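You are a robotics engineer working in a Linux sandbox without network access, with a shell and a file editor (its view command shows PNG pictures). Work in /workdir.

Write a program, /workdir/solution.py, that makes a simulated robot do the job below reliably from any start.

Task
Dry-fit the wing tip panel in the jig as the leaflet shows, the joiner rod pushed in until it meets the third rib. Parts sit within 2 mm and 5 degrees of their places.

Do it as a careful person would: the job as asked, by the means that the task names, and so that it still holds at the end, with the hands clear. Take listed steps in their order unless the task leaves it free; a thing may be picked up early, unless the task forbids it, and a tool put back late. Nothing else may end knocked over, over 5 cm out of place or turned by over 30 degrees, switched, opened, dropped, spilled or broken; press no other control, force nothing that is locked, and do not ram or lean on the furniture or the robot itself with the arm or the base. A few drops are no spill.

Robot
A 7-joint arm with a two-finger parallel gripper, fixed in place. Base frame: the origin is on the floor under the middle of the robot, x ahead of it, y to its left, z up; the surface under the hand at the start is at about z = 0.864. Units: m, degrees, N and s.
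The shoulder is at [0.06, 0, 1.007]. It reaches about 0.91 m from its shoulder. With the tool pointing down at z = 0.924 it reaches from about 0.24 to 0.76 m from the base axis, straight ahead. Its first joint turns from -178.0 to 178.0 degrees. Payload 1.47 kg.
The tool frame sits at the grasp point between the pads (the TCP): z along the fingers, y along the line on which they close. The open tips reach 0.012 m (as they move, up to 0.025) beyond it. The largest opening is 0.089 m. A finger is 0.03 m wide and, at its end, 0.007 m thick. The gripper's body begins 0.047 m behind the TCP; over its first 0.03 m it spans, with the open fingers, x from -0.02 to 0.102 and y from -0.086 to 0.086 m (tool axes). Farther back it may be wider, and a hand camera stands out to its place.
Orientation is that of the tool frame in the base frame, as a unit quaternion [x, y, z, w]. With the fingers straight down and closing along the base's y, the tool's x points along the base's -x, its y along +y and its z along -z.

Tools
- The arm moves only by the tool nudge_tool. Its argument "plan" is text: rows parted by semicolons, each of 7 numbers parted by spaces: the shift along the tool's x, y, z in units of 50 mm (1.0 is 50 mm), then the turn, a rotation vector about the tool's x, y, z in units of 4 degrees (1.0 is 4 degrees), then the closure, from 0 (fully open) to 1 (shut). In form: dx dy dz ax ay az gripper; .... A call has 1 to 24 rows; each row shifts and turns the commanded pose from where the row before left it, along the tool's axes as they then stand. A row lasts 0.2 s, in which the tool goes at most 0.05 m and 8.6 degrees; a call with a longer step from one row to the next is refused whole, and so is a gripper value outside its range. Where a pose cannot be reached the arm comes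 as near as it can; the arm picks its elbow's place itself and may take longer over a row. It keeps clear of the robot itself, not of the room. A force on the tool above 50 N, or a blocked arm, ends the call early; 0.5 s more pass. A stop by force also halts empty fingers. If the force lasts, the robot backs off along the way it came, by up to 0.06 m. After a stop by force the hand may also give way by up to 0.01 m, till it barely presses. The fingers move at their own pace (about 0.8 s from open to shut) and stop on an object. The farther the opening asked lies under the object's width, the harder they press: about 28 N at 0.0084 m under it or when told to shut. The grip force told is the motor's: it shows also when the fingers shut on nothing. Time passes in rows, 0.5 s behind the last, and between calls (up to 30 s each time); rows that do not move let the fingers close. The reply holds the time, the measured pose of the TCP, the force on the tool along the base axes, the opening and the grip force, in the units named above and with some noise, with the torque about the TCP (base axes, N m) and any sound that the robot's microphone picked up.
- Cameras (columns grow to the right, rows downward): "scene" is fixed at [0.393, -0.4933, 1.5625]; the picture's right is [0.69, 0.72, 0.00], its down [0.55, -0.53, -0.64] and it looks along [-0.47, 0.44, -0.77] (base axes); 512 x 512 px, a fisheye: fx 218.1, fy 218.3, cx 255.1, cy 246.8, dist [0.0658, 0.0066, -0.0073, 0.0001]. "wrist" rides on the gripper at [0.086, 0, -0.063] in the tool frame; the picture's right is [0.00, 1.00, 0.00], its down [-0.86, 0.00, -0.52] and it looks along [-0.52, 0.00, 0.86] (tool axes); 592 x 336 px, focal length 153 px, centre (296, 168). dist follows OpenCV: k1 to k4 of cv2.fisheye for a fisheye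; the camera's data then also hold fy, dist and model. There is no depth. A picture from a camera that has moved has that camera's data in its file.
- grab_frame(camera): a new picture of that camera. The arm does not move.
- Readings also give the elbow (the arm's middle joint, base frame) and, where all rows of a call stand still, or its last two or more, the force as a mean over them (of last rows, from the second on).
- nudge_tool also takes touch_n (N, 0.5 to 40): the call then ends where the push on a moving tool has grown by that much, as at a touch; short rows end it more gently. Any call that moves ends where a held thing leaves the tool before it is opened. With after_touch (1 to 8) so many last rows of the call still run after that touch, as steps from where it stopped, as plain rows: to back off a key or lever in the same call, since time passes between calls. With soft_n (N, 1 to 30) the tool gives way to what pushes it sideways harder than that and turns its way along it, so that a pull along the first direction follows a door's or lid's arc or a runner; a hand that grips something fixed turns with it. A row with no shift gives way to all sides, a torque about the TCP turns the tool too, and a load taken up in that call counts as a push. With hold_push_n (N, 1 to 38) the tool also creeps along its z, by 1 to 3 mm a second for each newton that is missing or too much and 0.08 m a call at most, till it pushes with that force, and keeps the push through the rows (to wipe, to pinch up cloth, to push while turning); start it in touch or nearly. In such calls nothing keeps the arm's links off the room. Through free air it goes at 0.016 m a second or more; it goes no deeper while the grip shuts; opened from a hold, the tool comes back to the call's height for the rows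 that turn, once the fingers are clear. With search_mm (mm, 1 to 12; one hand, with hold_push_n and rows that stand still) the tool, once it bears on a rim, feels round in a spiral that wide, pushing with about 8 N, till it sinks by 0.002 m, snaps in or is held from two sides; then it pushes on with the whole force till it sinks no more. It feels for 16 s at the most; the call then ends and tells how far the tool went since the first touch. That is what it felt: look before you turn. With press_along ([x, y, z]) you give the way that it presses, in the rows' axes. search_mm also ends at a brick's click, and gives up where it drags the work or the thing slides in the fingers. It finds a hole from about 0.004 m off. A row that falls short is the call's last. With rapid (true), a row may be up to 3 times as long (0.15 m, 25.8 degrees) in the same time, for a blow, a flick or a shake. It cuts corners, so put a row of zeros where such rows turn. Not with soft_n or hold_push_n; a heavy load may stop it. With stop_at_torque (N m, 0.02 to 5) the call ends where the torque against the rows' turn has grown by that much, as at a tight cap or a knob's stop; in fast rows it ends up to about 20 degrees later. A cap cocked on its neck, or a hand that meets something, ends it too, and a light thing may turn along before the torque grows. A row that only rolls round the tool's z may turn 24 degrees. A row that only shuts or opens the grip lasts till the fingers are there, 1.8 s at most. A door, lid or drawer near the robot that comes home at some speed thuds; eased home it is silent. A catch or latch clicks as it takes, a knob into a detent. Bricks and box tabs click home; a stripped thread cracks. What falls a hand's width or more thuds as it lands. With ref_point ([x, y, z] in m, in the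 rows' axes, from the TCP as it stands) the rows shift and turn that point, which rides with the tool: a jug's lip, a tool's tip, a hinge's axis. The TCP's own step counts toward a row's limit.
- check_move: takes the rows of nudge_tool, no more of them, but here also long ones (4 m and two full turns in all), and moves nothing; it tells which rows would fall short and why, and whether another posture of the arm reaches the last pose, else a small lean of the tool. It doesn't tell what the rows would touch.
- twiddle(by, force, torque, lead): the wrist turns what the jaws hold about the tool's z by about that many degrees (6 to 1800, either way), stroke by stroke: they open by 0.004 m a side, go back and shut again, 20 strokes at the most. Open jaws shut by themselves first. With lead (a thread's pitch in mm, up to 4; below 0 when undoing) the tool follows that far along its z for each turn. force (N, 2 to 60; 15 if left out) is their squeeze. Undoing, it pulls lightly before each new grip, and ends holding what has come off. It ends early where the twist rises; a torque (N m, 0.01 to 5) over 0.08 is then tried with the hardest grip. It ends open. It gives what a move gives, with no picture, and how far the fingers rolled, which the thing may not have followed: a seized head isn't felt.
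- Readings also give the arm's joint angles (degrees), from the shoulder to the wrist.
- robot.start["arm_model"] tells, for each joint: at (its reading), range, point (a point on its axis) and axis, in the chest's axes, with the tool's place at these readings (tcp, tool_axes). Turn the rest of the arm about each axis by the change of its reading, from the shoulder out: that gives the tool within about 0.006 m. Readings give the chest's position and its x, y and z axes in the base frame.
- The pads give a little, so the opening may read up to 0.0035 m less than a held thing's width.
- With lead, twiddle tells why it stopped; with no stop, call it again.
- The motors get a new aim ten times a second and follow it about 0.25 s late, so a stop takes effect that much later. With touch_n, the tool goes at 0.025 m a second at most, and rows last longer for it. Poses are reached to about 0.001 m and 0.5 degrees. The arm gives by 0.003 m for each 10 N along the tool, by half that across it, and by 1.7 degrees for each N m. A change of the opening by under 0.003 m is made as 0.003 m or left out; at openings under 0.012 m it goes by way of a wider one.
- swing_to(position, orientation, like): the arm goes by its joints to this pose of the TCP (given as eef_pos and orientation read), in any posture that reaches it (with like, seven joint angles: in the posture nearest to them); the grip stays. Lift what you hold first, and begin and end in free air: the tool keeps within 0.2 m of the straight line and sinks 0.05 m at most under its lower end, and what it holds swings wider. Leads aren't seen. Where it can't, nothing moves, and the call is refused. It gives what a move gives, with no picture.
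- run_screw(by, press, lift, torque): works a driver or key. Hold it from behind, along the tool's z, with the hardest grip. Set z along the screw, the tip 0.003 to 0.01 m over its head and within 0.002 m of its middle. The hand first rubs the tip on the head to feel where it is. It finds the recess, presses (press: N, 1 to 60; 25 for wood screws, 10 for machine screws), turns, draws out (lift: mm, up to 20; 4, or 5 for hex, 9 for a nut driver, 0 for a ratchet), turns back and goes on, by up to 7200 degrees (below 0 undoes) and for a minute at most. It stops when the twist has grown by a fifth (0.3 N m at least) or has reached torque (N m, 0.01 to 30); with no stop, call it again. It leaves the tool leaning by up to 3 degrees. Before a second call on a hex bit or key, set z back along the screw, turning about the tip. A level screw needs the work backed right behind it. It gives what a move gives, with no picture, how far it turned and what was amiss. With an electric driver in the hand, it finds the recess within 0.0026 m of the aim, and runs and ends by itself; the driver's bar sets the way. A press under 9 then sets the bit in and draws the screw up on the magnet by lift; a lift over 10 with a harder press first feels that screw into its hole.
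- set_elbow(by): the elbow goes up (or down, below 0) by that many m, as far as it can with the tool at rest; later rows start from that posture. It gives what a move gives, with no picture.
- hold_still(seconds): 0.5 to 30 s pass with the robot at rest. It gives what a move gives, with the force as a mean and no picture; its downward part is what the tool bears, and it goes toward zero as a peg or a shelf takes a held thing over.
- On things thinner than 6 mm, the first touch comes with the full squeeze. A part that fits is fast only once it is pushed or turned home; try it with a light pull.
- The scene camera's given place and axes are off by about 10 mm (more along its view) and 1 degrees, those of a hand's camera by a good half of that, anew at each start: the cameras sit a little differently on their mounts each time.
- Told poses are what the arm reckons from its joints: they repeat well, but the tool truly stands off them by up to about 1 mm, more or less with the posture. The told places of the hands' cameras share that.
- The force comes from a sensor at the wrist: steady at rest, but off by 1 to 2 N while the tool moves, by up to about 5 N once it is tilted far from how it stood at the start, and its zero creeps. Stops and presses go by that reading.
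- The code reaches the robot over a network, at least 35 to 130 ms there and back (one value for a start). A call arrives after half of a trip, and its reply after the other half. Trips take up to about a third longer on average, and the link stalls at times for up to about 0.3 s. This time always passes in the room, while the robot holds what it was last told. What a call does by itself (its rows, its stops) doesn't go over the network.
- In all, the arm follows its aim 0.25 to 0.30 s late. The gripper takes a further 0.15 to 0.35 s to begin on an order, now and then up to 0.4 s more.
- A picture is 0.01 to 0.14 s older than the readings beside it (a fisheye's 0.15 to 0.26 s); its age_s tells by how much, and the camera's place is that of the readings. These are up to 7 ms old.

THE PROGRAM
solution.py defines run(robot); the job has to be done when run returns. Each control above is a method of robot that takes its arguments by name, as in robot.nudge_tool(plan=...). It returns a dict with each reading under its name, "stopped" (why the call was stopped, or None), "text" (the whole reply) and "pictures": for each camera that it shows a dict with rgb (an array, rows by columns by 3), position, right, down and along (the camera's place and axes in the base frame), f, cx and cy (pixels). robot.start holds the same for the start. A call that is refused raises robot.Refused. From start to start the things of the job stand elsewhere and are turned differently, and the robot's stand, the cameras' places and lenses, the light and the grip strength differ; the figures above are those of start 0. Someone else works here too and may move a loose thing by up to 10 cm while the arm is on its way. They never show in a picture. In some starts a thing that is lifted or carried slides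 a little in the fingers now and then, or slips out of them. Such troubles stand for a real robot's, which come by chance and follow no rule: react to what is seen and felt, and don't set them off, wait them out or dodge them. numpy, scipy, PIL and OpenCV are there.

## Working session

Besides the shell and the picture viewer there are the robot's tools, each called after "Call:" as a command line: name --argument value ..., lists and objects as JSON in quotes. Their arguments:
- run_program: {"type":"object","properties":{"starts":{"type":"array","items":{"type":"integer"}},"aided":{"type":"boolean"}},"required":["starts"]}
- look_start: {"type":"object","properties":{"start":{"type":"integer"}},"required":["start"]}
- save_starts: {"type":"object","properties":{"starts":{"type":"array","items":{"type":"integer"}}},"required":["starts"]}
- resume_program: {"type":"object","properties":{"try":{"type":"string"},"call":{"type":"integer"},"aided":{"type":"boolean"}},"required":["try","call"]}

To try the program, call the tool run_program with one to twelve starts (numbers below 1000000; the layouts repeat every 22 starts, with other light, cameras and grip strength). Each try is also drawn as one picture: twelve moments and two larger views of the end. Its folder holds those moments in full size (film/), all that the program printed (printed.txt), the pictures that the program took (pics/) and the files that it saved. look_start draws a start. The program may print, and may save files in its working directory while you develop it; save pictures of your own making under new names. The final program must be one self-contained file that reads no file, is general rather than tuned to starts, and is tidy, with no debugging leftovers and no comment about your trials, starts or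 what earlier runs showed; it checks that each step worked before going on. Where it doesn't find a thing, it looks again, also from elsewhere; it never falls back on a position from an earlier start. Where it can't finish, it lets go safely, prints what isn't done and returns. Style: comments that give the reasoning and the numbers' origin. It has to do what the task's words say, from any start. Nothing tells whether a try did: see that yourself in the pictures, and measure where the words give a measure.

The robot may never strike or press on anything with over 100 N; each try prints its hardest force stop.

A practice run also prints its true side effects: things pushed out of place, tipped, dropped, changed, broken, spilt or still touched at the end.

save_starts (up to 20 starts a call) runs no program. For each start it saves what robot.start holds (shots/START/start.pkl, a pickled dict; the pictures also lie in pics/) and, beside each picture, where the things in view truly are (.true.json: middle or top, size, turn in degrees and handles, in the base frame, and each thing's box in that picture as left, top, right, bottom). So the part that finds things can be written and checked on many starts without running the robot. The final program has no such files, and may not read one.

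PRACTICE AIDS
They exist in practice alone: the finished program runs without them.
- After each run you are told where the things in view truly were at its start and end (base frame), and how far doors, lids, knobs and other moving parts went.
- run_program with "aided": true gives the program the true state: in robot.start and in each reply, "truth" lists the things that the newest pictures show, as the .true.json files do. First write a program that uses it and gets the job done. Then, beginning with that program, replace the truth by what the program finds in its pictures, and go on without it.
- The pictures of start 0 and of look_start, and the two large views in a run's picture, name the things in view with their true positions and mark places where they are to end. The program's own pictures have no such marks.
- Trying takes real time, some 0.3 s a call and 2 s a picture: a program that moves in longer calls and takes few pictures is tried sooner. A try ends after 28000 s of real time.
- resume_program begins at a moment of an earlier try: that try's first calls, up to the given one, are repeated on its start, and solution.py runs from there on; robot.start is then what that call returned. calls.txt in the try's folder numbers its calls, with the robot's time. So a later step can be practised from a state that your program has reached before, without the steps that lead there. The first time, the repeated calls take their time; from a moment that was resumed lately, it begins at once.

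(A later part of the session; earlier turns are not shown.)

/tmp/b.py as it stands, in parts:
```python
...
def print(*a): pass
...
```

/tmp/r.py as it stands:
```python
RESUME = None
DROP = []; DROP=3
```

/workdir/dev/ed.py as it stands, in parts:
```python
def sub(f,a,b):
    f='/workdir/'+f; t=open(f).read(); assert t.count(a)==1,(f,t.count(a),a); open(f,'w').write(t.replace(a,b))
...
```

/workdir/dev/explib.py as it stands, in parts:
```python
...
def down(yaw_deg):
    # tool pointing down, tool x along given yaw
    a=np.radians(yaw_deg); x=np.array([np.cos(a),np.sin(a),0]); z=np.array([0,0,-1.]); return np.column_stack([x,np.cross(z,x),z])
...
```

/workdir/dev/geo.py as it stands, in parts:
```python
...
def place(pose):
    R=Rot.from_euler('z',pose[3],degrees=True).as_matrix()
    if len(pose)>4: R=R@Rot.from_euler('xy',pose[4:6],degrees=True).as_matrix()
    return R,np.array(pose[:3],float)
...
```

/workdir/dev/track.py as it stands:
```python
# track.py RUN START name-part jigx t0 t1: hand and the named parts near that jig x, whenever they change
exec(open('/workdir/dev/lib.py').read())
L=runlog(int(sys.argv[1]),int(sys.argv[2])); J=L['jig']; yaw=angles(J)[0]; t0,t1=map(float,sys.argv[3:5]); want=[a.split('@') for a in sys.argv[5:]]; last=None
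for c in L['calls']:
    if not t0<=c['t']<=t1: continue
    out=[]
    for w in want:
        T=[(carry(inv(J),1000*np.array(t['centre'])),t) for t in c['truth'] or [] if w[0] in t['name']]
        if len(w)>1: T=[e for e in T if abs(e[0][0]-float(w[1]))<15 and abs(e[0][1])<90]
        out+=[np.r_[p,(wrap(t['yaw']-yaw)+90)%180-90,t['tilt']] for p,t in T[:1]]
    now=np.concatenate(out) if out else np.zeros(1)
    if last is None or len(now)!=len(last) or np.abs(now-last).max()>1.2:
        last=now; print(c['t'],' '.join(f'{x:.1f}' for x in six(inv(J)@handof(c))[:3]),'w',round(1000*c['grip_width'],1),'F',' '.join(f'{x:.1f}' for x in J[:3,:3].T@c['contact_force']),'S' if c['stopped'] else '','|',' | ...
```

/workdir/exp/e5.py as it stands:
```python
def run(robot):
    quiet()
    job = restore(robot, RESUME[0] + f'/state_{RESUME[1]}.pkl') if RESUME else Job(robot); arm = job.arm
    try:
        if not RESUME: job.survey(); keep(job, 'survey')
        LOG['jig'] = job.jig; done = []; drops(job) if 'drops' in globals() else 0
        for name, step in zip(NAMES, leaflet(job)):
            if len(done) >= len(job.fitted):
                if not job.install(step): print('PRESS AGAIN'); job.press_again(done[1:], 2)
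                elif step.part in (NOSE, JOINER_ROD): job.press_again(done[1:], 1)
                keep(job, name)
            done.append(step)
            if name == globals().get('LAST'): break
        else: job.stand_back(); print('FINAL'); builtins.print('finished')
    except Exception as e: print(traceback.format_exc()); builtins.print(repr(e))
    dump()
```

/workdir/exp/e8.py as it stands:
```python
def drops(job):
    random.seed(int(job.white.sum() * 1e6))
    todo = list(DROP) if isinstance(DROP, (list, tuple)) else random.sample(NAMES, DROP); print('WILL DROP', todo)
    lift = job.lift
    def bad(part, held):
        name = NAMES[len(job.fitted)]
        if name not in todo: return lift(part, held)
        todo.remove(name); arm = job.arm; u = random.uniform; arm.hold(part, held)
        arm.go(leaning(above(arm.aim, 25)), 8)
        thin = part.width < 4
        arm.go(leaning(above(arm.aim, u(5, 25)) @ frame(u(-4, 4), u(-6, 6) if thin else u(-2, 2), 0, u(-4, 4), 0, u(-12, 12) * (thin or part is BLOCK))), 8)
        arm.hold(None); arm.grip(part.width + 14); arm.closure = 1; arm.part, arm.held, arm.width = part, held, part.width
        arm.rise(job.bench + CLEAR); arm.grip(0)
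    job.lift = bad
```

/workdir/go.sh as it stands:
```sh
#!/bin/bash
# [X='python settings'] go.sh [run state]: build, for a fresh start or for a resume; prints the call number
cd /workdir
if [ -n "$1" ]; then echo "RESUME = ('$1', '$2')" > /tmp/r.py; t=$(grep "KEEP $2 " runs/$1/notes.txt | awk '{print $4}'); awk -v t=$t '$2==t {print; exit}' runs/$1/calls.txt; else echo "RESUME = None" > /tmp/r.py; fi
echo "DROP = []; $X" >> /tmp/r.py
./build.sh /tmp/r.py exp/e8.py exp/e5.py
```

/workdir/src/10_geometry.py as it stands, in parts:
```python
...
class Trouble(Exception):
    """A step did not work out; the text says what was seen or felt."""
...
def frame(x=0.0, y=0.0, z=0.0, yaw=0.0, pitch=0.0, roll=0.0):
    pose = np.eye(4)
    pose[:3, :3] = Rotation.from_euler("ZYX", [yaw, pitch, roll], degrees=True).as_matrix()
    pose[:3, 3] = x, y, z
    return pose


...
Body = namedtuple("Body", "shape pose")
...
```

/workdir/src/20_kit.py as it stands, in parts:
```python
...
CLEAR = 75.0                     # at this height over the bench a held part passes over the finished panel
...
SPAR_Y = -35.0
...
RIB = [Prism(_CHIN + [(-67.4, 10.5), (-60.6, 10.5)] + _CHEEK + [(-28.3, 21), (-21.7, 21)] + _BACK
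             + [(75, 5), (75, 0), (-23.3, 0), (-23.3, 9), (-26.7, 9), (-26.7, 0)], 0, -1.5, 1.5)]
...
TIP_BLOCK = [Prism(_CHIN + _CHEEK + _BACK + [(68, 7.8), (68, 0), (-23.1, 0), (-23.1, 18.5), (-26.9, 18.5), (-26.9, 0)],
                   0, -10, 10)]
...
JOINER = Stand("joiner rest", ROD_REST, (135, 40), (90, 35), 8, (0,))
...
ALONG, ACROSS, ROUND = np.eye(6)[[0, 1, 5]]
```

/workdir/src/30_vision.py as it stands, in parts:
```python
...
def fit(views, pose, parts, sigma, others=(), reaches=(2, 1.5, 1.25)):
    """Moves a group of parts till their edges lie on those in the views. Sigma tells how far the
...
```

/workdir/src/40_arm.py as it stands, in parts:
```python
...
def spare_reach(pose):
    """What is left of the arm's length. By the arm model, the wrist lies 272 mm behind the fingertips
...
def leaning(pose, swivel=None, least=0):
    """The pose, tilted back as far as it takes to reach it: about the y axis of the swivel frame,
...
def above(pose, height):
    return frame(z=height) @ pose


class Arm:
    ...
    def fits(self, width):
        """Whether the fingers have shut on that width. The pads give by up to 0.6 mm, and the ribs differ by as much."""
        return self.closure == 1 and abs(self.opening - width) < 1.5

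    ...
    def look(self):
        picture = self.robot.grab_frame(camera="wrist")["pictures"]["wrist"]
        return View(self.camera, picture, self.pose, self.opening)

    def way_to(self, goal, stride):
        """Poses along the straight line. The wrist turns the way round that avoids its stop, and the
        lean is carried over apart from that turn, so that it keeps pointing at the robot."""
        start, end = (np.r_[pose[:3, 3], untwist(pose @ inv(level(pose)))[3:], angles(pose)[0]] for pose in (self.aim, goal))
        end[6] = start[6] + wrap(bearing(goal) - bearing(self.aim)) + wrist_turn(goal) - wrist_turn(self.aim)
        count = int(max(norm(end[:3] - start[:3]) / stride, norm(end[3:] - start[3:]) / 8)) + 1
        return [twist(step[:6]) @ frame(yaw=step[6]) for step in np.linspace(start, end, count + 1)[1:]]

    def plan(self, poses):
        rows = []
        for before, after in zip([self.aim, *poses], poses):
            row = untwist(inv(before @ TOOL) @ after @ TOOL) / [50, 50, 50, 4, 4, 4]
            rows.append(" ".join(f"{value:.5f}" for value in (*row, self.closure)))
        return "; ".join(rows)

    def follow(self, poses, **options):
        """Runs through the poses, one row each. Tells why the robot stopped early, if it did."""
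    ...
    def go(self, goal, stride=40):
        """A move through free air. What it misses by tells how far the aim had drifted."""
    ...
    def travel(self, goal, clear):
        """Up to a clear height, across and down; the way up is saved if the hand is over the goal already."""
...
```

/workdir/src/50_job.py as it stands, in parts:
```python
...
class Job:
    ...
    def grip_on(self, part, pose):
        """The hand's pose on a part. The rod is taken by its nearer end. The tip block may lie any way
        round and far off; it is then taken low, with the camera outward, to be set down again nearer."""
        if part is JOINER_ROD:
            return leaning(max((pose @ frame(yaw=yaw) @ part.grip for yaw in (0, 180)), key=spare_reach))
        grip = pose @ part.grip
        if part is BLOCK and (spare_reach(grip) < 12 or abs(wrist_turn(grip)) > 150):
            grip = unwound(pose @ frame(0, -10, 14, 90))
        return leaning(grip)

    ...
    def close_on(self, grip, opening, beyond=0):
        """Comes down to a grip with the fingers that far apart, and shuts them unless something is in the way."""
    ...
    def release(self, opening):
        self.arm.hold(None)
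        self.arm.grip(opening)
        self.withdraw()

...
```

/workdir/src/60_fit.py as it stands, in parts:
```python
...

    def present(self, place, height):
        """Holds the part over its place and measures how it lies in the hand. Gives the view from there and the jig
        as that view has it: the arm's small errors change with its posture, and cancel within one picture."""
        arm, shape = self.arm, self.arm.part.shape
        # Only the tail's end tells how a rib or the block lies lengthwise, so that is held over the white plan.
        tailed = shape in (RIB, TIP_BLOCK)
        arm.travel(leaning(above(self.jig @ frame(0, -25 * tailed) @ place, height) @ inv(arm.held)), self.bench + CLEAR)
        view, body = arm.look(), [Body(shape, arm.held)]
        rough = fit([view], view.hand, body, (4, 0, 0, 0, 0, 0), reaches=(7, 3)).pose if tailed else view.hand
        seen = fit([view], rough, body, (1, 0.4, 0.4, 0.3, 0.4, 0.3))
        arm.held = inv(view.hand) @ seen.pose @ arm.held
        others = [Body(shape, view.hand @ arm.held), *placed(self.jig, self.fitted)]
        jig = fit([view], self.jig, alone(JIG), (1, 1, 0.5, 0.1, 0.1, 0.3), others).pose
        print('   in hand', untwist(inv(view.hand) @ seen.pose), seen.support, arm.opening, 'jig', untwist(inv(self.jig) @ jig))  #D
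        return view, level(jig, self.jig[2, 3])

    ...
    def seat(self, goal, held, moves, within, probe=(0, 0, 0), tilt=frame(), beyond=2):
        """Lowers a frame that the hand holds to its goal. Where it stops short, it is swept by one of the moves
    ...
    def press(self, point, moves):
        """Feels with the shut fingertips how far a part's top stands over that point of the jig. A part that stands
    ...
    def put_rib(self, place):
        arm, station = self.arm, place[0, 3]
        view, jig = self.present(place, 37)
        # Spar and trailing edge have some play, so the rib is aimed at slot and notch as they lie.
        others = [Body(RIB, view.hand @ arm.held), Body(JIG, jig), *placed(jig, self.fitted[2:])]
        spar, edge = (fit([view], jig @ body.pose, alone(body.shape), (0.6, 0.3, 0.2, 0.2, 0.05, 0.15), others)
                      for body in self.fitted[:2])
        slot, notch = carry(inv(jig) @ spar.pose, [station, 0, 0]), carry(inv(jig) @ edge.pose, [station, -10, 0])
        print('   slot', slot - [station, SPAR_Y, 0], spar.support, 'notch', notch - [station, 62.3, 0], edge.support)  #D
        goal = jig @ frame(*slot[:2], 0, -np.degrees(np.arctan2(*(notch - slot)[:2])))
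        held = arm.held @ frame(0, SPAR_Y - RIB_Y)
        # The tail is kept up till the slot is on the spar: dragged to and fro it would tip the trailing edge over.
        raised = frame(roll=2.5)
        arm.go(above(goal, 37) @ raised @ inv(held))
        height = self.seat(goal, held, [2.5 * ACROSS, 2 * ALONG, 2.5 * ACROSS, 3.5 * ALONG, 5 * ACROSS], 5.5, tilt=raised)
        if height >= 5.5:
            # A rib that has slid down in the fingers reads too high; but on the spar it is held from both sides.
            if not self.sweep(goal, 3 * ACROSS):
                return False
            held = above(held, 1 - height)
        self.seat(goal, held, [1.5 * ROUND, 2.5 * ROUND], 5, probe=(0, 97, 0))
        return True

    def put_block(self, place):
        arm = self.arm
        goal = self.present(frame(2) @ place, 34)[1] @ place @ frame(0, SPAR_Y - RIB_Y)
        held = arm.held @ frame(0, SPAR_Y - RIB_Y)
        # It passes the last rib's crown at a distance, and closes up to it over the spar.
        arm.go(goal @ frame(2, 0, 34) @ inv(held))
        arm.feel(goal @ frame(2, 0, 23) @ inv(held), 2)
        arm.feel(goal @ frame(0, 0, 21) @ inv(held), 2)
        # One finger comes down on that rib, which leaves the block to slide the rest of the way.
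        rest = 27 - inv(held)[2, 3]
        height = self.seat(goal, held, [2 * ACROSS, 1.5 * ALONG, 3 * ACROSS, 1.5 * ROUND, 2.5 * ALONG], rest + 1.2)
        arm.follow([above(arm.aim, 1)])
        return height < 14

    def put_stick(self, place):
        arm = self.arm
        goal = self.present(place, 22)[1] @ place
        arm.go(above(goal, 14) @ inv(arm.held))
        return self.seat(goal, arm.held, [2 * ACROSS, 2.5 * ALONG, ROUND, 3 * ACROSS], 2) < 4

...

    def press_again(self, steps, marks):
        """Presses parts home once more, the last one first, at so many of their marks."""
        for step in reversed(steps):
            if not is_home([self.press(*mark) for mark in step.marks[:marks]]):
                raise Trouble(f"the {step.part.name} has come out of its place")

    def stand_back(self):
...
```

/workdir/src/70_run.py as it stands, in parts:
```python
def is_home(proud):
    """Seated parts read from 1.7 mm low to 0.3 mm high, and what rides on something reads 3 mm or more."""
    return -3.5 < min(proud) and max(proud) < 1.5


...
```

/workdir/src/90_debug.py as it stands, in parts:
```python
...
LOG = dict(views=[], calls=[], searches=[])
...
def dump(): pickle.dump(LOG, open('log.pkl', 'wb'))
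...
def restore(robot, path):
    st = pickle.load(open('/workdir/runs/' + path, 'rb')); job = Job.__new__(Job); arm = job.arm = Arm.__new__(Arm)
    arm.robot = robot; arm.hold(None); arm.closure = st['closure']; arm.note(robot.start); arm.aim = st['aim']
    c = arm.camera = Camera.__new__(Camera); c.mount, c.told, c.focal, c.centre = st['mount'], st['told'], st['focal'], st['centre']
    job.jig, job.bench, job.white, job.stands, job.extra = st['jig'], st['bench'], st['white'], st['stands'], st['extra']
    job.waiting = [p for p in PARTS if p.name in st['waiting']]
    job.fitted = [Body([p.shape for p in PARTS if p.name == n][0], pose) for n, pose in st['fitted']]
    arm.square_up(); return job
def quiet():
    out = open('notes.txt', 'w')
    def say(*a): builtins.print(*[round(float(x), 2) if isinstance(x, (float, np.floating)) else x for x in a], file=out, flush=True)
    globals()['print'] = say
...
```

```bash
cd /workdir; cp -r src old/src_045; cat dev/ed.py; cat build.sh; cat > /tmp/e.py <<'EOF'
exec(open('/workdir/dev/ed.py').read())
f='/workdir/src/60_fit.py'
sub(f,'''    def present(self, place, height):
        """Holds the part over its place and measures how it lies in the hand. Gives the view from there and the jig
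        as that view has it: the arm's small errors change with its posture, and cancel within one picture."""
        arm, shape = self.arm, self.arm.part.shape
        # Only the tail's end tells how a rib or the block lies lengthwise, so that is held over the white plan.
        tailed = shape in (RIB, TIP_BLOCK)
        arm.travel(leaning(above(self.jig @ frame(0, -25 * tailed) @ place, height) @ inv(arm.held)), self.bench + CLEAR)
        view, body = arm.look(), [Body(shape, arm.held)]
        rough = fit([view], view.hand, body, (4, 0, 0, 0, 0, 0), reaches=(7, 3)).pose if tailed else view.hand
''','''    def present(self, place, height, aside=(0, 0), reaches=()):
        """Holds the part over its place and measures how it lies in the hand. Gives the view from there and the jig
        as that view has it: the arm's small errors change with its posture, and cancel within one picture.
        Only its end tells how a part lies lengthwise. Held that far aside, the end shows against the white plan,
        and is looked for within those reaches (px)."""
        arm, shape = self.arm, self.arm.part.shape
        arm.travel(leaning(above(self.jig @ frame(*aside) @ place, height) @ inv(arm.held)), self.bench + CLEAR)
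        view, body = arm.look(), [Body(shape, arm.held)]
        rough = fit([view], view.hand, body, (4, 0, 0, 0, 0, 0), reaches=reaches).pose
''')
sub(f,"self.present(place, 37)","self.present(place, 37, (0, -25), (7, 3))")
sub(f,"self.present(frame(2) @ place, 34)[1]","self.present(place, 34, (2, -25), (7, 3))[1]")
sub(f,'''        goal = self.present(place, 22)[1] @ place
        arm.go(above(goal, 14) @ inv(arm.held))
''','''        goal = self.present(place, 22, (12, 0), (20, 7, 3))[1] @ place
        arm.go(above(goal, 18) @ inv(arm.held))
''')
sub(f,'''    def press_again(self, steps, marks):
        """Presses parts home once more, the last one first, at so many of their marks."""
        for step in reversed(steps):
            if not is_home([self.press(*mark) for mark in step.marks[:marks]]):
                raise Trouble(f"the {step.part.name} has come out of its place")
''','''    def reseat_tail(self, station):
        """A rib that has rocked on its chin may be left with its tail on top of the trailing edge, 2.2 degrees up.
        The fingers take it by the tail, which squares it over its notch, and set it down."""
        arm, goal = self.arm, self.jig @ frame(station, SPAR_Y)
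        rocked = goal @ frame(0, -20, roll=2.2) @ frame(0, 20)
        grip = rocked @ frame(0, 65, 6, 90)
        self.close_on(leaning(grip, grip), 26)
        if arm.fits(3):
            self.seat(goal, inv(arm.pose) @ rocked, [ROUND, 2 * ROUND], 1.5, probe=(0, 97, 0), beyond=1)
        self.release(26)

    def press_again(self, steps, marks):
        """Presses parts home once more, the last one first, at so many of their marks."""
        for step in reversed(steps):
            for chances in (2, 1, 0):
                if is_home([self.press(*mark) for mark in step.marks[:marks]]):
                    break
                if not chances:
                    raise Trouble(f"the {step.part.name} has come out of its place")
                if step.part.shape is RIB:
                    self.reseat_tail(step.place[0, 3])
''')
f='/workdir/src/50_job.py'
sub(f,'''            return leaning(max((pose @ frame(yaw=yaw) @ part.grip for yaw in (0, 180)), key=spare_reach))
''','''            pose = max((pose, pose @ frame(yaw=180)), key=lambda pose: spare_reach(pose @ part.grip))
            # If it has slid along in its rest, the fingers still have to stay behind the fork.
            slid = (inv(pose) @ self.stands.get(JOINER.name, pose))[0, 3]
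            return leaning(pose @ frame(np.clip(slid, -11, 0)) @ part.grip)
''')
EOF
python3 /tmp/e.py; ./go.sh 045_start103 block
```

```text
def sub(f,a,b):
    f='/workdir/'+f; t=open(f).read(); assert t.count(a)==1,(f,t.count(a),a); open(f,'w').write(t.replace(a,b))
def between(f,a,b,new):
    f='/workdir/'+f; t=open(f).read(); i=t.index(a); j=t.index(b,i+1) if b else len(t); open(f,'w').write(t[:i]+new+t[j:])
#!/bin/bash
# build.sh main.py : program parts + debug hooks + an experiment
cd /workdir; cat src/[1-7]*.py src/90_debug.py "$@" > solution.py; python3 -m py_compile solution.py
664 1054.8 s nudge_toolTraceback (most recent call last):
  File "/tmp/e.py", line 3, in <module>
    sub(f,'''    def present(self, place, height):
    ~~~^^^^^^^^^^^^^^^^^^^^^^^^^^^^^^^^^^^^^^^^^^^
            """Holds the part over its place and measures how it lies in the hand. Gives the view from there and the jig
            ^^^^^^^^^^^^^^^^^^^^^^^^^^^^^^^^^^^^^^^^^^^^^^^^^^^^^^^^^^^^^^^^^^^^^^^^^^^^^^^^^^^^^^^^^^^^^^^^^^^^^^^^^^^^
    ...<15 lines>...
            rough = fit([view], view.hand, body, (4, 0, 0, 0, 0, 0), reaches=reaches).pose
            ^^^^^^^^^^^^^^^^^^^^^^^^^^^^^^^^^^^^^^^^^^^^^^^^^^^^^^^^^^^^^^^^^^^^^^^^^^^^^^
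    ''')
    ^^^^
  File "<string>", line 2, in sub
FileNotFoundError: [Errno 2] No such file or directory: '/workdir//workdir/src/60_fit.py'
```

```bash
cd /workdir; sed -i "s#f='/workdir/src/#f='src/#; s#above(goal, 18)#above(goal, 14)#" /tmp/e.py; python3 /tmp/e.py; ./go.sh 045_start103 block
```

```text
664 1054.8 s nudge_tool
```

Call:
resume_program --try "045_start103" --call 664 --aided true

```text
start 103: the program ran to its end; ended at 1528 s after 351 calls; force stops 0; side effects: none; picture: runs/046_start103/film.png
truly, at the start (base frame, m): slotted main spar middle [0.237, 0.378, 0.884], turned -44.0 degrees; notched trailing edge middle [0.261, 0.402, 0.886], turned -44.0 degrees; bored root rib middle [0.515, 0.133, 0.886], turned -61.0 degrees; bored root rib middle [0.474, 0.207, 0.886], turned -61.0 degrees; outer rib middle [0.461, 0.231, 0.886], turned -61.0 degrees; outer rib middle [0.488, 0.182, 0.886], turned -61.0 degrees; outer rib middle [0.502, 0.158, 0.886], turned -61.0 degrees; outer rib middle [0.529, 0.109, 0.886], turned -61.0 degrees; slotted tip block middle [0.174, 0.71, 0.877], turned -123.0 degrees; leading edge dowel middle [0.204, 0.344, 0.883], turned -44.0 degrees; square top spar middle [0.221, 0.361, 0.883], turned -44.0 degrees; carbon joiner rod middle [0.038, 0.619, 0.884], turned -20.0 degrees; stick rest middle [0.236, 0.376, 0.873], turned -44.0 degrees
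truly, at the end (base frame, m): slotted main spar middle [0.35, 0.463, 0.889], turned -45.0 degrees; notched trailing edge middle [0.426, 0.538, 0.884], turned -45.0 degrees; bored root rib middle [0.314, 0.533, 0.893], turned -45.0 degrees; bored root rib middle [0.279, 0.568, 0.893], turned -45.0 degrees; outer rib middle [0.35, 0.498, 0.893], turned -45.0 degrees; outer rib middle [0.385, 0.463, 0.893], turned -45.0 degrees; outer rib middle [0.42, 0.427, 0.893], turned -45.0 degrees; outer rib middle [0.456, 0.392, 0.893], turned -45.0 degrees; slotted tip block middle [0.462, 0.381, 0.893], turned -45.0 degrees; leading edge dowel middle [0.313, 0.443, 0.893], turned -45.0 degrees; square top spar middle [0.341, 0.471, 0.904], turned -45.0 degrees; carbon joiner rod middle [0.302, 0.544, 0.892], turned 135.0 degrees; stick rest middle [0.236, 0.376, 0.873], turned -44.0 degrees; wing panel leaflet middle [0.578, 0.616, 1.179], turned -45.0 degrees; waxed paper carton middle [0.65, 0.467, 0.889], turned -51.0 degrees; rib holder middle [0.492, 0.17, 0.872], turned -61.0 degrees
truly, parts that move: upper right workbench drawer slides from 0 (shut) to 300 (open) mm: 0 at the start, 0 to 0 on the way, 0 at the end; lower right workbench drawer slides from 0 (shut) to 300 (open) mm: 0 at the start, 0 to 0 on the way, 0 at the end
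finished
```

```bash
cd /workdir; grep -v elbow runs/046_start103/notes.txt | cut -c1-150 | head -50; python3 dev/track.py 46 103 1050 1250 'outer rib@75' 'dowel' | cut -c1-200 | head -60
```

```text
WILL DROP []
leading edge dowel stand [ 0.52  0.46 -0.33  0.13 -0.11  0.27] 0.66
   part [ 0.8  -0.42 -0.29 -0.44  0.23  0.  ] 0.65
   grip 5.7 [ 0.4 -0.1 -0.5] [-0.3  -0.02 -0.12  0.23  0.07 -0.09]
   in hand [ 0.97  0.22 -1.   -0.02  0.28 -0.19] 0.62 6.0 jig [ 0.11  0.01  0.21 -0.06 -0.03  0.02]
    down True 1.9 [ 0.36 -0.2   1.92  0.02 -0.16 -0.12] [ 0.78 -0.21  0.6 ]
   press (-100, -78, 15.6)
    down True 0.5 [-0.34 -0.02  0.47 -0.02 -0.13 -0.03] [0.64 0.07 0.4 ]
   press (100, -78, 15.6)
    down True 6.9 [ 0.08  0.37  6.87 -0.06 -0.02 -0.02] [0.71 0.   0.1 ]
      sweep [0. 2. 0. 0. 0. 0.] [] [0.28 0.28 0.2 ]
    down True 4.9 [ 0.01  0.58  4.87 -0.06 -0.02 -0.02] [0.85 0.57 0.5 ]
      sweep [2. 0. 0. 0. 0. 0.] [] [ 0.71  0.57 -0.2 ]
    down True 2.0 [ 0.11  0.09  1.98 -0.22  0.05 -0.12] [ 0.85  0.28 -0.1 ]
   heights [0.5 2. ]
   grip 6.0 [ 1.  -0.1 -0.3] [ 0.2   0.12 -0.17 -0.01  0.13  0.02]
   in hand [-1.19  0.07 -0.71 -0.01 -0.36  0.04] 0.65 6.0 jig [ 0.24 -0.16  0.01 -0.04 -0.04 -0.01]
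    down True 0.0 [0.25 0.33 0.04 0.19 0.06 0.04] [0.71 0.14 0.6 ]
   press (-100, -78, 15.6)
    down True -0.4 [ 0.27 -0.01 -0.42 -0.17 -0.06 -0.03] [0.14 0.   0.5 ]
   press (100, -78, 15.6)
    down True -1.0 [ 0.24 -0.28 -1.03 -0.11  0.08 -0.01] [ 0.49 -0.07  0.1 ]
   heights [-0.4 -1. ]
PRESS AGAIN
   press (145, -28, 26.9)
    down True -1.5 [-0.29  0.29 -1.53 -0.11  0.08 -0.01] [0.57 0.14 0.2 ]
   press (145, 45, 11.7)
    down True -1.4 [-0.86 -0.21 -1.42 -0.21  0.04 -0.02] [0.49 0.21 0.  ]
   press (125, 45, 11.7)
    down True -1.3 [ 0.78  0.27 -1.33 -0.06 -0.02 -0.02] [0.71 0.   0.1 ]
   press (125, -28, 26.9)
    down True -1.3 [ 0.38  0.16 -1.33 -0.06 -0.02 -0.02] [0.71 0.14 0.1 ]
   press (75, 45, 11.7)
    down True 5.2 [ 0.08  0.33  5.17 -0.06 -0.02 -0.02] [ 0.42  0.14 -0.5 ]
      sweep [1.5 0.  0.  0.  0.  0. ] [] [-0.    0.28  2.6 ]
    down True 5.1 [ 1.   -0.02  5.07 -0.06 -0.02 -0.02] [0.71 0.14 1.3 ]
      sweep [2.5 0.  0.  0.  0.  0. ] [] [ 0.21  0.21 -0.7 ]
    down True -1.3 [ 0.23 -0.09 -1.33 -0.06 -0.02 -0.02] [ 0.49 -0.07  0.5 ]
   press (75, -28, 26.9)
    down True -1.4 [ 0.1   0.07 -1.43 -0.06 -0.02 -0.02] [ 0.49 -0.07  0.6 ]
   press (25, 45, 11.7)
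    down True 5.4 [-0.05  0.39  5.37 -0.06 -0.02 -0.02] [0.57 0.28 0.4 ]
      sweep [1.5 0.  0.  0.  0.  0. ] [] [-0.07 -0.07  2.4 ]
    down True 5.2 [ 0.3   0.18  5.17 -0.06 -0.02 -0.02] [0.57 0.14 1.6 ]
      sweep [2.5 0.  0.  0.  0.  0. ] [] [-0.28  0.85  2.6 ]
    down True 5.2 [-0.76  0.11  5.17 -0.06 -0.02 -0.02] [0.64 0.5  1.6 ]
      sweep [4. 0. 0. 0. 0. 0.] [] [ 0.57  0.28 -0.3 ]
    down True -1.1 [-0.33 -0.18 -1.13 -0.06 -0.02 -0.02] [0.64 0.07 0.4 ]
   press (25, -28, 26.9)
    down True -1.3 [-0.38  0.06 -1.33 -0.06 -0.02 -0.02] [ 0.42 -0.14  0.3 ]
1054.8 144.7 51.3 58.8 w 0.0 F 0.4 0.1 -0.4  | 74.0 -9.6 12.7 0.0 0.0 | -19.3 -221.8 2.7 1.0 13.0
1068.2 -56.4 -221.8 21.8 w 5.7 F 0.6 -0.1 -0.6  | 74.0 -9.6 12.7 0.0 0.0 | -18.5 -222.5 27.7 0.0 13.0
1069.0 -55.8 -221.9 58.3 w 6.0 F 0.4 0.0 -0.7  | 74.0 -9.6 12.7 0.0 0.0 | -19.3 -218.9 50.7 4.0 21.0
1070.4 -36.7 -75.0 58.4 w 6.5 F 0.6 -2.5 0.3  | 74.0 -9.6 12.7 0.0 0.0 | 0.5 -76.1 51.7 -3.0 29.0
1072.1 -37.2 -74.2 30.6 w 6.0 F -0.4 -1.1 0.9  | 74.7 -8.9 12.7 0.0 1.0 | 1.2 -74.0 30.7 -1.0 19.0
1073.0 -48.7 -74.2 23.2 w 6.0 F 1.1 -0.8 0.8  | 74.7 -8.9 12.7 0.0 0.0 | -10.1 -74.0 25.7 0.0 21.0
1074.8 -48.2 -73.9 11.3 w 6.0 F 0.8 -0.2 0.6 S | 74.7 -8.9 12.7 0.0 0.0 | -10.1 -74.0 16.7 0.0 20.0
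1076.6 -48.4 -73.9 11.3 w 16.9 F 0.8 0.4 -0.3  | 74.7 -8.9 12.7 0.0 0.0 | -10.1 -74.0 16.7 0.0 6.0
1084.7 -100.3 -71.0 16.7 w 0.0 F 0.6 0.1 0.4 S | 74.7 -8.9 12.7 0.0 0.0 | -10.1 -74.0 16.7 0.0 14.0
1085.8 -99.7 -71.5 41.5 w 0.0 F 0.7 0.3 -0.5  | 74.7 -8.9 12.7 0.0 0.0 | -10.1 -74.0 16.7 0.0 3.0
1092.4 100.1 -70.6 23.1 w 0.0 F 0.7 0.0 0.1 S | 74.0 -9.6 12.7 0.0 0.0 | -10.1 -74.0 16.7 0.0 12.0
1094.6 100.1 -68.9 22.3 w 0.0 F 0.6 0.1 1.8  | 74.0 -9.6 14.7 0.0 1.0 | -10.1 -74.0 16.7 0.0 35.0
1096.0 99.9 -73.0 22.3 w 0.0 F 0.8 0.5 -0.3  | 74.7 -10.3 16.7 0.0 4.0 | -10.1 -75.4 16.7 -1.0 15.0
1097.0 99.9 -70.6 22.0 w 0.0 F 0.3 0.3 0.2  | 74.7 -10.3 16.7 0.0 3.0 | -10.1 -74.0 16.7 -1.0 12.0
1098.1 100.0 -70.4 21.1 w 0.0 F 0.8 0.6 0.5 S | 74.0 -11.0 17.7 0.0 5.0 | -10.8 -74.7 15.7 -1.0 14.0
1098.9 99.9 -71.3 20.6 w 0.0 F 1.0 0.7 1.1  | 74.0 -11.0 19.7 0.0 7.0 | -10.1 -75.4 15.7 -1.0 8.0
1100.3 102.3 -71.5 20.3 w 0.0 F 0.5 0.8 0.5  | 74.7 -11.7 21.7 1.0 10.0 | -8.7 -75.4 16.7 -1.0 1.0
1101.6 97.8 -71.0 20.2 w 0.0 F 0.7 0.4 -0.4  | 74.0 -11.0 20.7 -2.0 9.0 | -11.5 -75.4 16.7 -1.0 1.0
1102.6 100.4 -71.3 20.5 w 0.0 F 0.7 0.6 -0.2  | 74.7 -11.7 20.7 0.0 8.0 | -10.1 -75.4 16.7 -1.0 2.0
1103.8 100.1 -70.9 18.2 w 0.0 F 0.8 0.3 -0.1 S | 74.7 -10.3 16.7 -1.0 3.0 | -10.8 -73.3 12.7 0.0 29.0
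1114.3 -50.2 -73.1 34.5 w 6.0 F 0.4 0.6 -0.8  | 74.0 -9.6 16.7 -1.0 4.0 | -10.8 -73.3 38.7 0.0 29.0
1115.0 -49.8 -73.3 58.3 w 6.0 F 0.8 -0.1 0.0  | 74.0 -9.6 16.7 -1.0 4.0 | -10.1 -74.0 61.7 0.0 29.0
1116.0 -38.2 -74.2 58.6 w 6.0 F 0.7 0.3 -0.3  | 74.0 -9.6 16.7 -1.0 4.0 | 1.2 -74.0 62.7 0.0 41.0
1117.7 -38.2 -74.1 30.0 w 6.0 F 0.6 0.4 -0.3  | 74.0 -9.6 16.7 -1.0 4.0 | 1.9 -73.3 33.7 0.0 41.0
1118.6 -50.3 -73.6 22.4 w 6.0 F 0.5 0.4 -0.2  | 74.0 -9.6 16.7 -1.0 4.0 | -10.8 -73.3 26.7 0.0 41.0
1120.6 -50.9 -73.8 9.2 w 6.0 F 0.7 0.1 0.6 S | 74.0 -9.6 16.7 -1.0 4.0 | -10.8 -73.3 13.7 0.0 41.0
1122.4 -50.9 -73.7 9.3 w 16.9 F 0.6 0.1 -0.1  | 74.0 -9.6 16.7 0.0 4.0 | -10.8 -73.3 12.7 0.0 38.0
1139.2 100.2 -71.3 15.2 w 0.0 F 0.5 -0.1 0.1 S | 74.0 -9.6 17.7 0.0 4.0 | -10.8 -73.3 12.7 0.0 36.0
1140.4 100.6 -71.8 40.4 w 0.0 F 0.5 0.4 -0.3  | 74.0 -9.6 16.7 0.0 3.0 | -10.8 -73.3 12.7 0.0 23.0
1163.7 125.8 52.3 11.0 w 0.0 F 0.7 0.0 0.1 S | 74.7 -10.3 16.7 0.0 3.0 | -11.5 -74.0 12.7 0.0 21.0
1182.3 75.4 52.0 17.2 w 0.0 F 1.6 0.1 2.4  | 74.7 -10.3 16.7 -1.0 4.0 | -11.5 -74.0 12.7 0.0 19.0
1184.4 76.0 52.0 17.4 w 0.0 F 0.7 0.1 1.3 S | 74.7 -10.3 16.7 -1.0 3.0 | -11.5 -74.0 12.7 0.0 17.0
1185.2 74.9 52.1 17.1 w 0.0 F 0.8 0.1 1.7  | 74.0 -11.0 16.7 -1.0 7.0 | -11.5 -74.0 12.7 0.0 15.0
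1186.5 76.6 52.2 17.4 w 0.0 F -0.2 0.5 2.2  | 75.4 -11.0 16.7 -1.0 4.0 | -11.5 -74.0 13.7 0.0 13.0
1188.7 73.2 51.9 17.8 w 0.0 F 0.4 0.0 -0.7  | 74.0 -9.6 12.7 1.0 0.0 | -11.5 -74.0 12.7 0.0 13.0
1215.9 24.4 52.1 17.4 w 0.0 F 1.6 -0.4 2.9  | 74.0 -9.6 12.7 0.0 2.0 | -11.5 -74.0 12.7 0.0 13.0
1220.1 28.5 52.0 17.2 w 0.0 F -1.1 0.8 2.5  | 74.0 -9.6 12.7 0.0 0.0 | -11.5 -74.0 12.7 0.0 13.0
1243.3 -23.9 51.8 17.5 w 0.0 F -0.1 0.3 2.4  | 74.7 -10.3 12.7 0.0 2.0 | -11.5 -74.0 13.7 0.0 13.0
1245.7 -25.4 51.9 17.6 w 0.0 F 0.1 0.2 1.2  | 74.0 -9.6 12.7 0.0 0.0 | -11.5 -74.0 12.7 0.0 13.0
```

```bash
cd /workdir; cat > exp/e10.py <<'EOF'
def run(robot):
    quiet()
    job = restore(robot, RESUME[0] + f'/state_{RESUME[1]}.pkl'); arm = job.arm; LOG['jig'] = job.jig
    try:
        for x, turn in ((-125, 3), (75, -3.5), (-75, -2), (25, 4), (-125, -3), (-25, 1.2)):
            goal = job.jig @ frame(x, SPAR_Y); grip = goal @ frame(0, 65, 6, 90); grip = leaning(grip, grip)
            job.close_on(grip, 16)
            rock = goal @ frame(0, -20, roll=3) @ frame(0, 20)
            arm.follow(arm.way_to(rock @ inv(goal) @ grip, 2)); arm.follow(arm.way_to(rock @ frame(yaw=turn) @ inv(goal) @ grip, 2)); job.release(14)
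            print('SPOILT', x, turn, 't', arm.reply['t'])
            job.reseat_tail(x)
            print('RESEATED t', arm.reply['t'], job.press((x, 45, 11.7), []))
    except Exception as e: print(traceback.format_exc()); builtins.print(repr(e))
    dump()
EOF
./go.sh 045_start98 nose; ./build.sh /tmp/r.py exp/e10.py; grep -m1 survey runs/045_start*/notes.txt | cut -c1-100; grep KEEP runs/039_start8[0-5]/notes.txt | grep nose
```

```text
857 1364.2 s nudge_tool
runs/045_start100/notes.txt:   survey [410.83 522.95 880.4  -45.12   0.     0.  ] [ 3.87  3.97 -1.02
runs/045_start101/notes.txt:   survey [339.62 523.06 880.1  -44.96   0.     0.  ] [ 0.69 -3.35  1.45
runs/045_start102/notes.txt:   survey [410.44 523.38 880.9  -45.09   0.     0.  ] [ -1.27   4.66 -11
runs/045_start103/notes.txt:   survey [374.46 487.15 880.3  -45.01   0.     0.  ] [ 3.   -2.68  7.7 
runs/045_start94/notes.txt:   survey [269.93 594.57 881.6  -44.92   0.     0.  ] [-3.18 -4.14  1.87 
runs/045_start95/notes.txt:   survey [268.48 523.07 879.5  -44.91   0.     0.  ] [ 3.09  9.18  6.28 
runs/045_start96/notes.txt:   survey [268.61 594.3  880.3  -44.97   0.     0.  ] [  2.88  -6.7  -20.
runs/045_start97/notes.txt:   survey [410.34 523.46 880.3  -44.98   0.     0.  ] [ 5.75  4.3  -2.48 
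runs/045_start98/notes.txt:   survey [339.18 594.25 880.2  -44.93   0.     0.  ] [-5.12 -2.84 -1.46 
runs/045_start99/notes.txt:   survey [374.44 487.92 880.2  -44.91   0.     0.  ] [1.56 3.64 4.29 0.1
runs/039_start80/notes.txt:KEEP nose t 671.3
runs/039_start81/notes.txt:KEEP nose t 713.2
runs/039_start82/notes.txt:KEEP nose t 929.3
runs/039_start83/notes.txt:KEEP nose t 723.1
runs/039_start84/notes.txt:KEEP nose t 699.7
runs/039_start85/notes.txt:KEEP nose t 801.8
```

```bash
cd /workdir; ./go.sh 045_start96 nose; ./build.sh /tmp/r.py exp/e10.py
```

```text
614 1050.4 s nudge_tool
```

Call:
resume_program --try "045_start96" --call 614 --aided true

```text
start 96: the program ran to its end; ended at 1390 s after 226 calls; force stops 0; side effects: none; picture: runs/047_start96/film.png
truly, at the start (base frame, m): slotted main spar middle [0.132, 0.476, 0.884], turned -50.0 degrees; notched trailing edge middle [0.158, 0.498, 0.886], turned -50.0 degrees; bored root rib middle [0.398, 0.259, 0.886], turned -56.0 degrees; bored root rib middle [0.351, 0.329, 0.886], turned -56.0 degrees; outer rib middle [0.335, 0.352, 0.886], turned -56.0 degrees; outer rib middle [0.366, 0.306, 0.886], turned -56.0 degrees; outer rib middle [0.382, 0.283, 0.886], turned -56.0 degrees; outer rib middle [0.413, 0.236, 0.886], turned -56.0 degrees; slotted tip block middle [0.059, 0.777, 0.877], turned 130.0 degrees; leading edge dowel middle [0.096, 0.446, 0.883], turned -50.0 degrees; square top spar middle [0.114, 0.461, 0.883], turned -50.0 degrees; carbon joiner rod middle [-0.058, 0.635, 0.884], turned -32.0 degrees; rib holder middle [0.372, 0.293, 0.872], turned -56.0 degrees; stick rest middle [0.131, 0.475, 0.873], turned -50.0 degrees; wing panel leaflet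 middle [0.476, 0.717, 1.179], turned -45.0 degrees; waxed paper carton middle [0.544, 0.573, 0.889], turned -51.0 degrees
truly, at the end (base frame, m): slotted main spar middle [0.243, 0.569, 0.889], turned -45.0 degrees; notched trailing edge middle [0.32, 0.644, 0.884], turned -45.0 degrees; bored root rib middle [0.208, 0.64, 0.893], turned -45.0 degrees; bored root rib middle [0.173, 0.675, 0.893], turned -45.0 degrees; outer rib middle [0.243, 0.604, 0.893], turned -46.0 degrees; outer rib middle [0.279, 0.569, 0.893], turned -45.0 degrees; outer rib middle [0.314, 0.534, 0.893], turned -45.0 degrees; outer rib middle [0.35, 0.499, 0.893], turned -45.0 degrees; slotted tip block middle [0.356, 0.487, 0.893], turned -45.0 degrees; leading edge dowel middle [0.208, 0.549, 0.893], turned -45.0 degrees; square top spar middle [0.115, 0.462, 0.883], turned -49.0 degrees; carbon joiner rod middle [-0.058, 0.635, 0.884], turned -32.0 degrees; stick rest middle [0.132, 0.476, 0.873], turned -49.0 degrees; wing panel leaflet middle [0.476, 0.717, 1.179], turned -45.0 degrees; waxed paper carton middle [0.544, 0.573, 0.889], turned -51.0 degrees; joiner rest middle [-0.058, 0.636, 0.873], turned -32.0 degrees
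```

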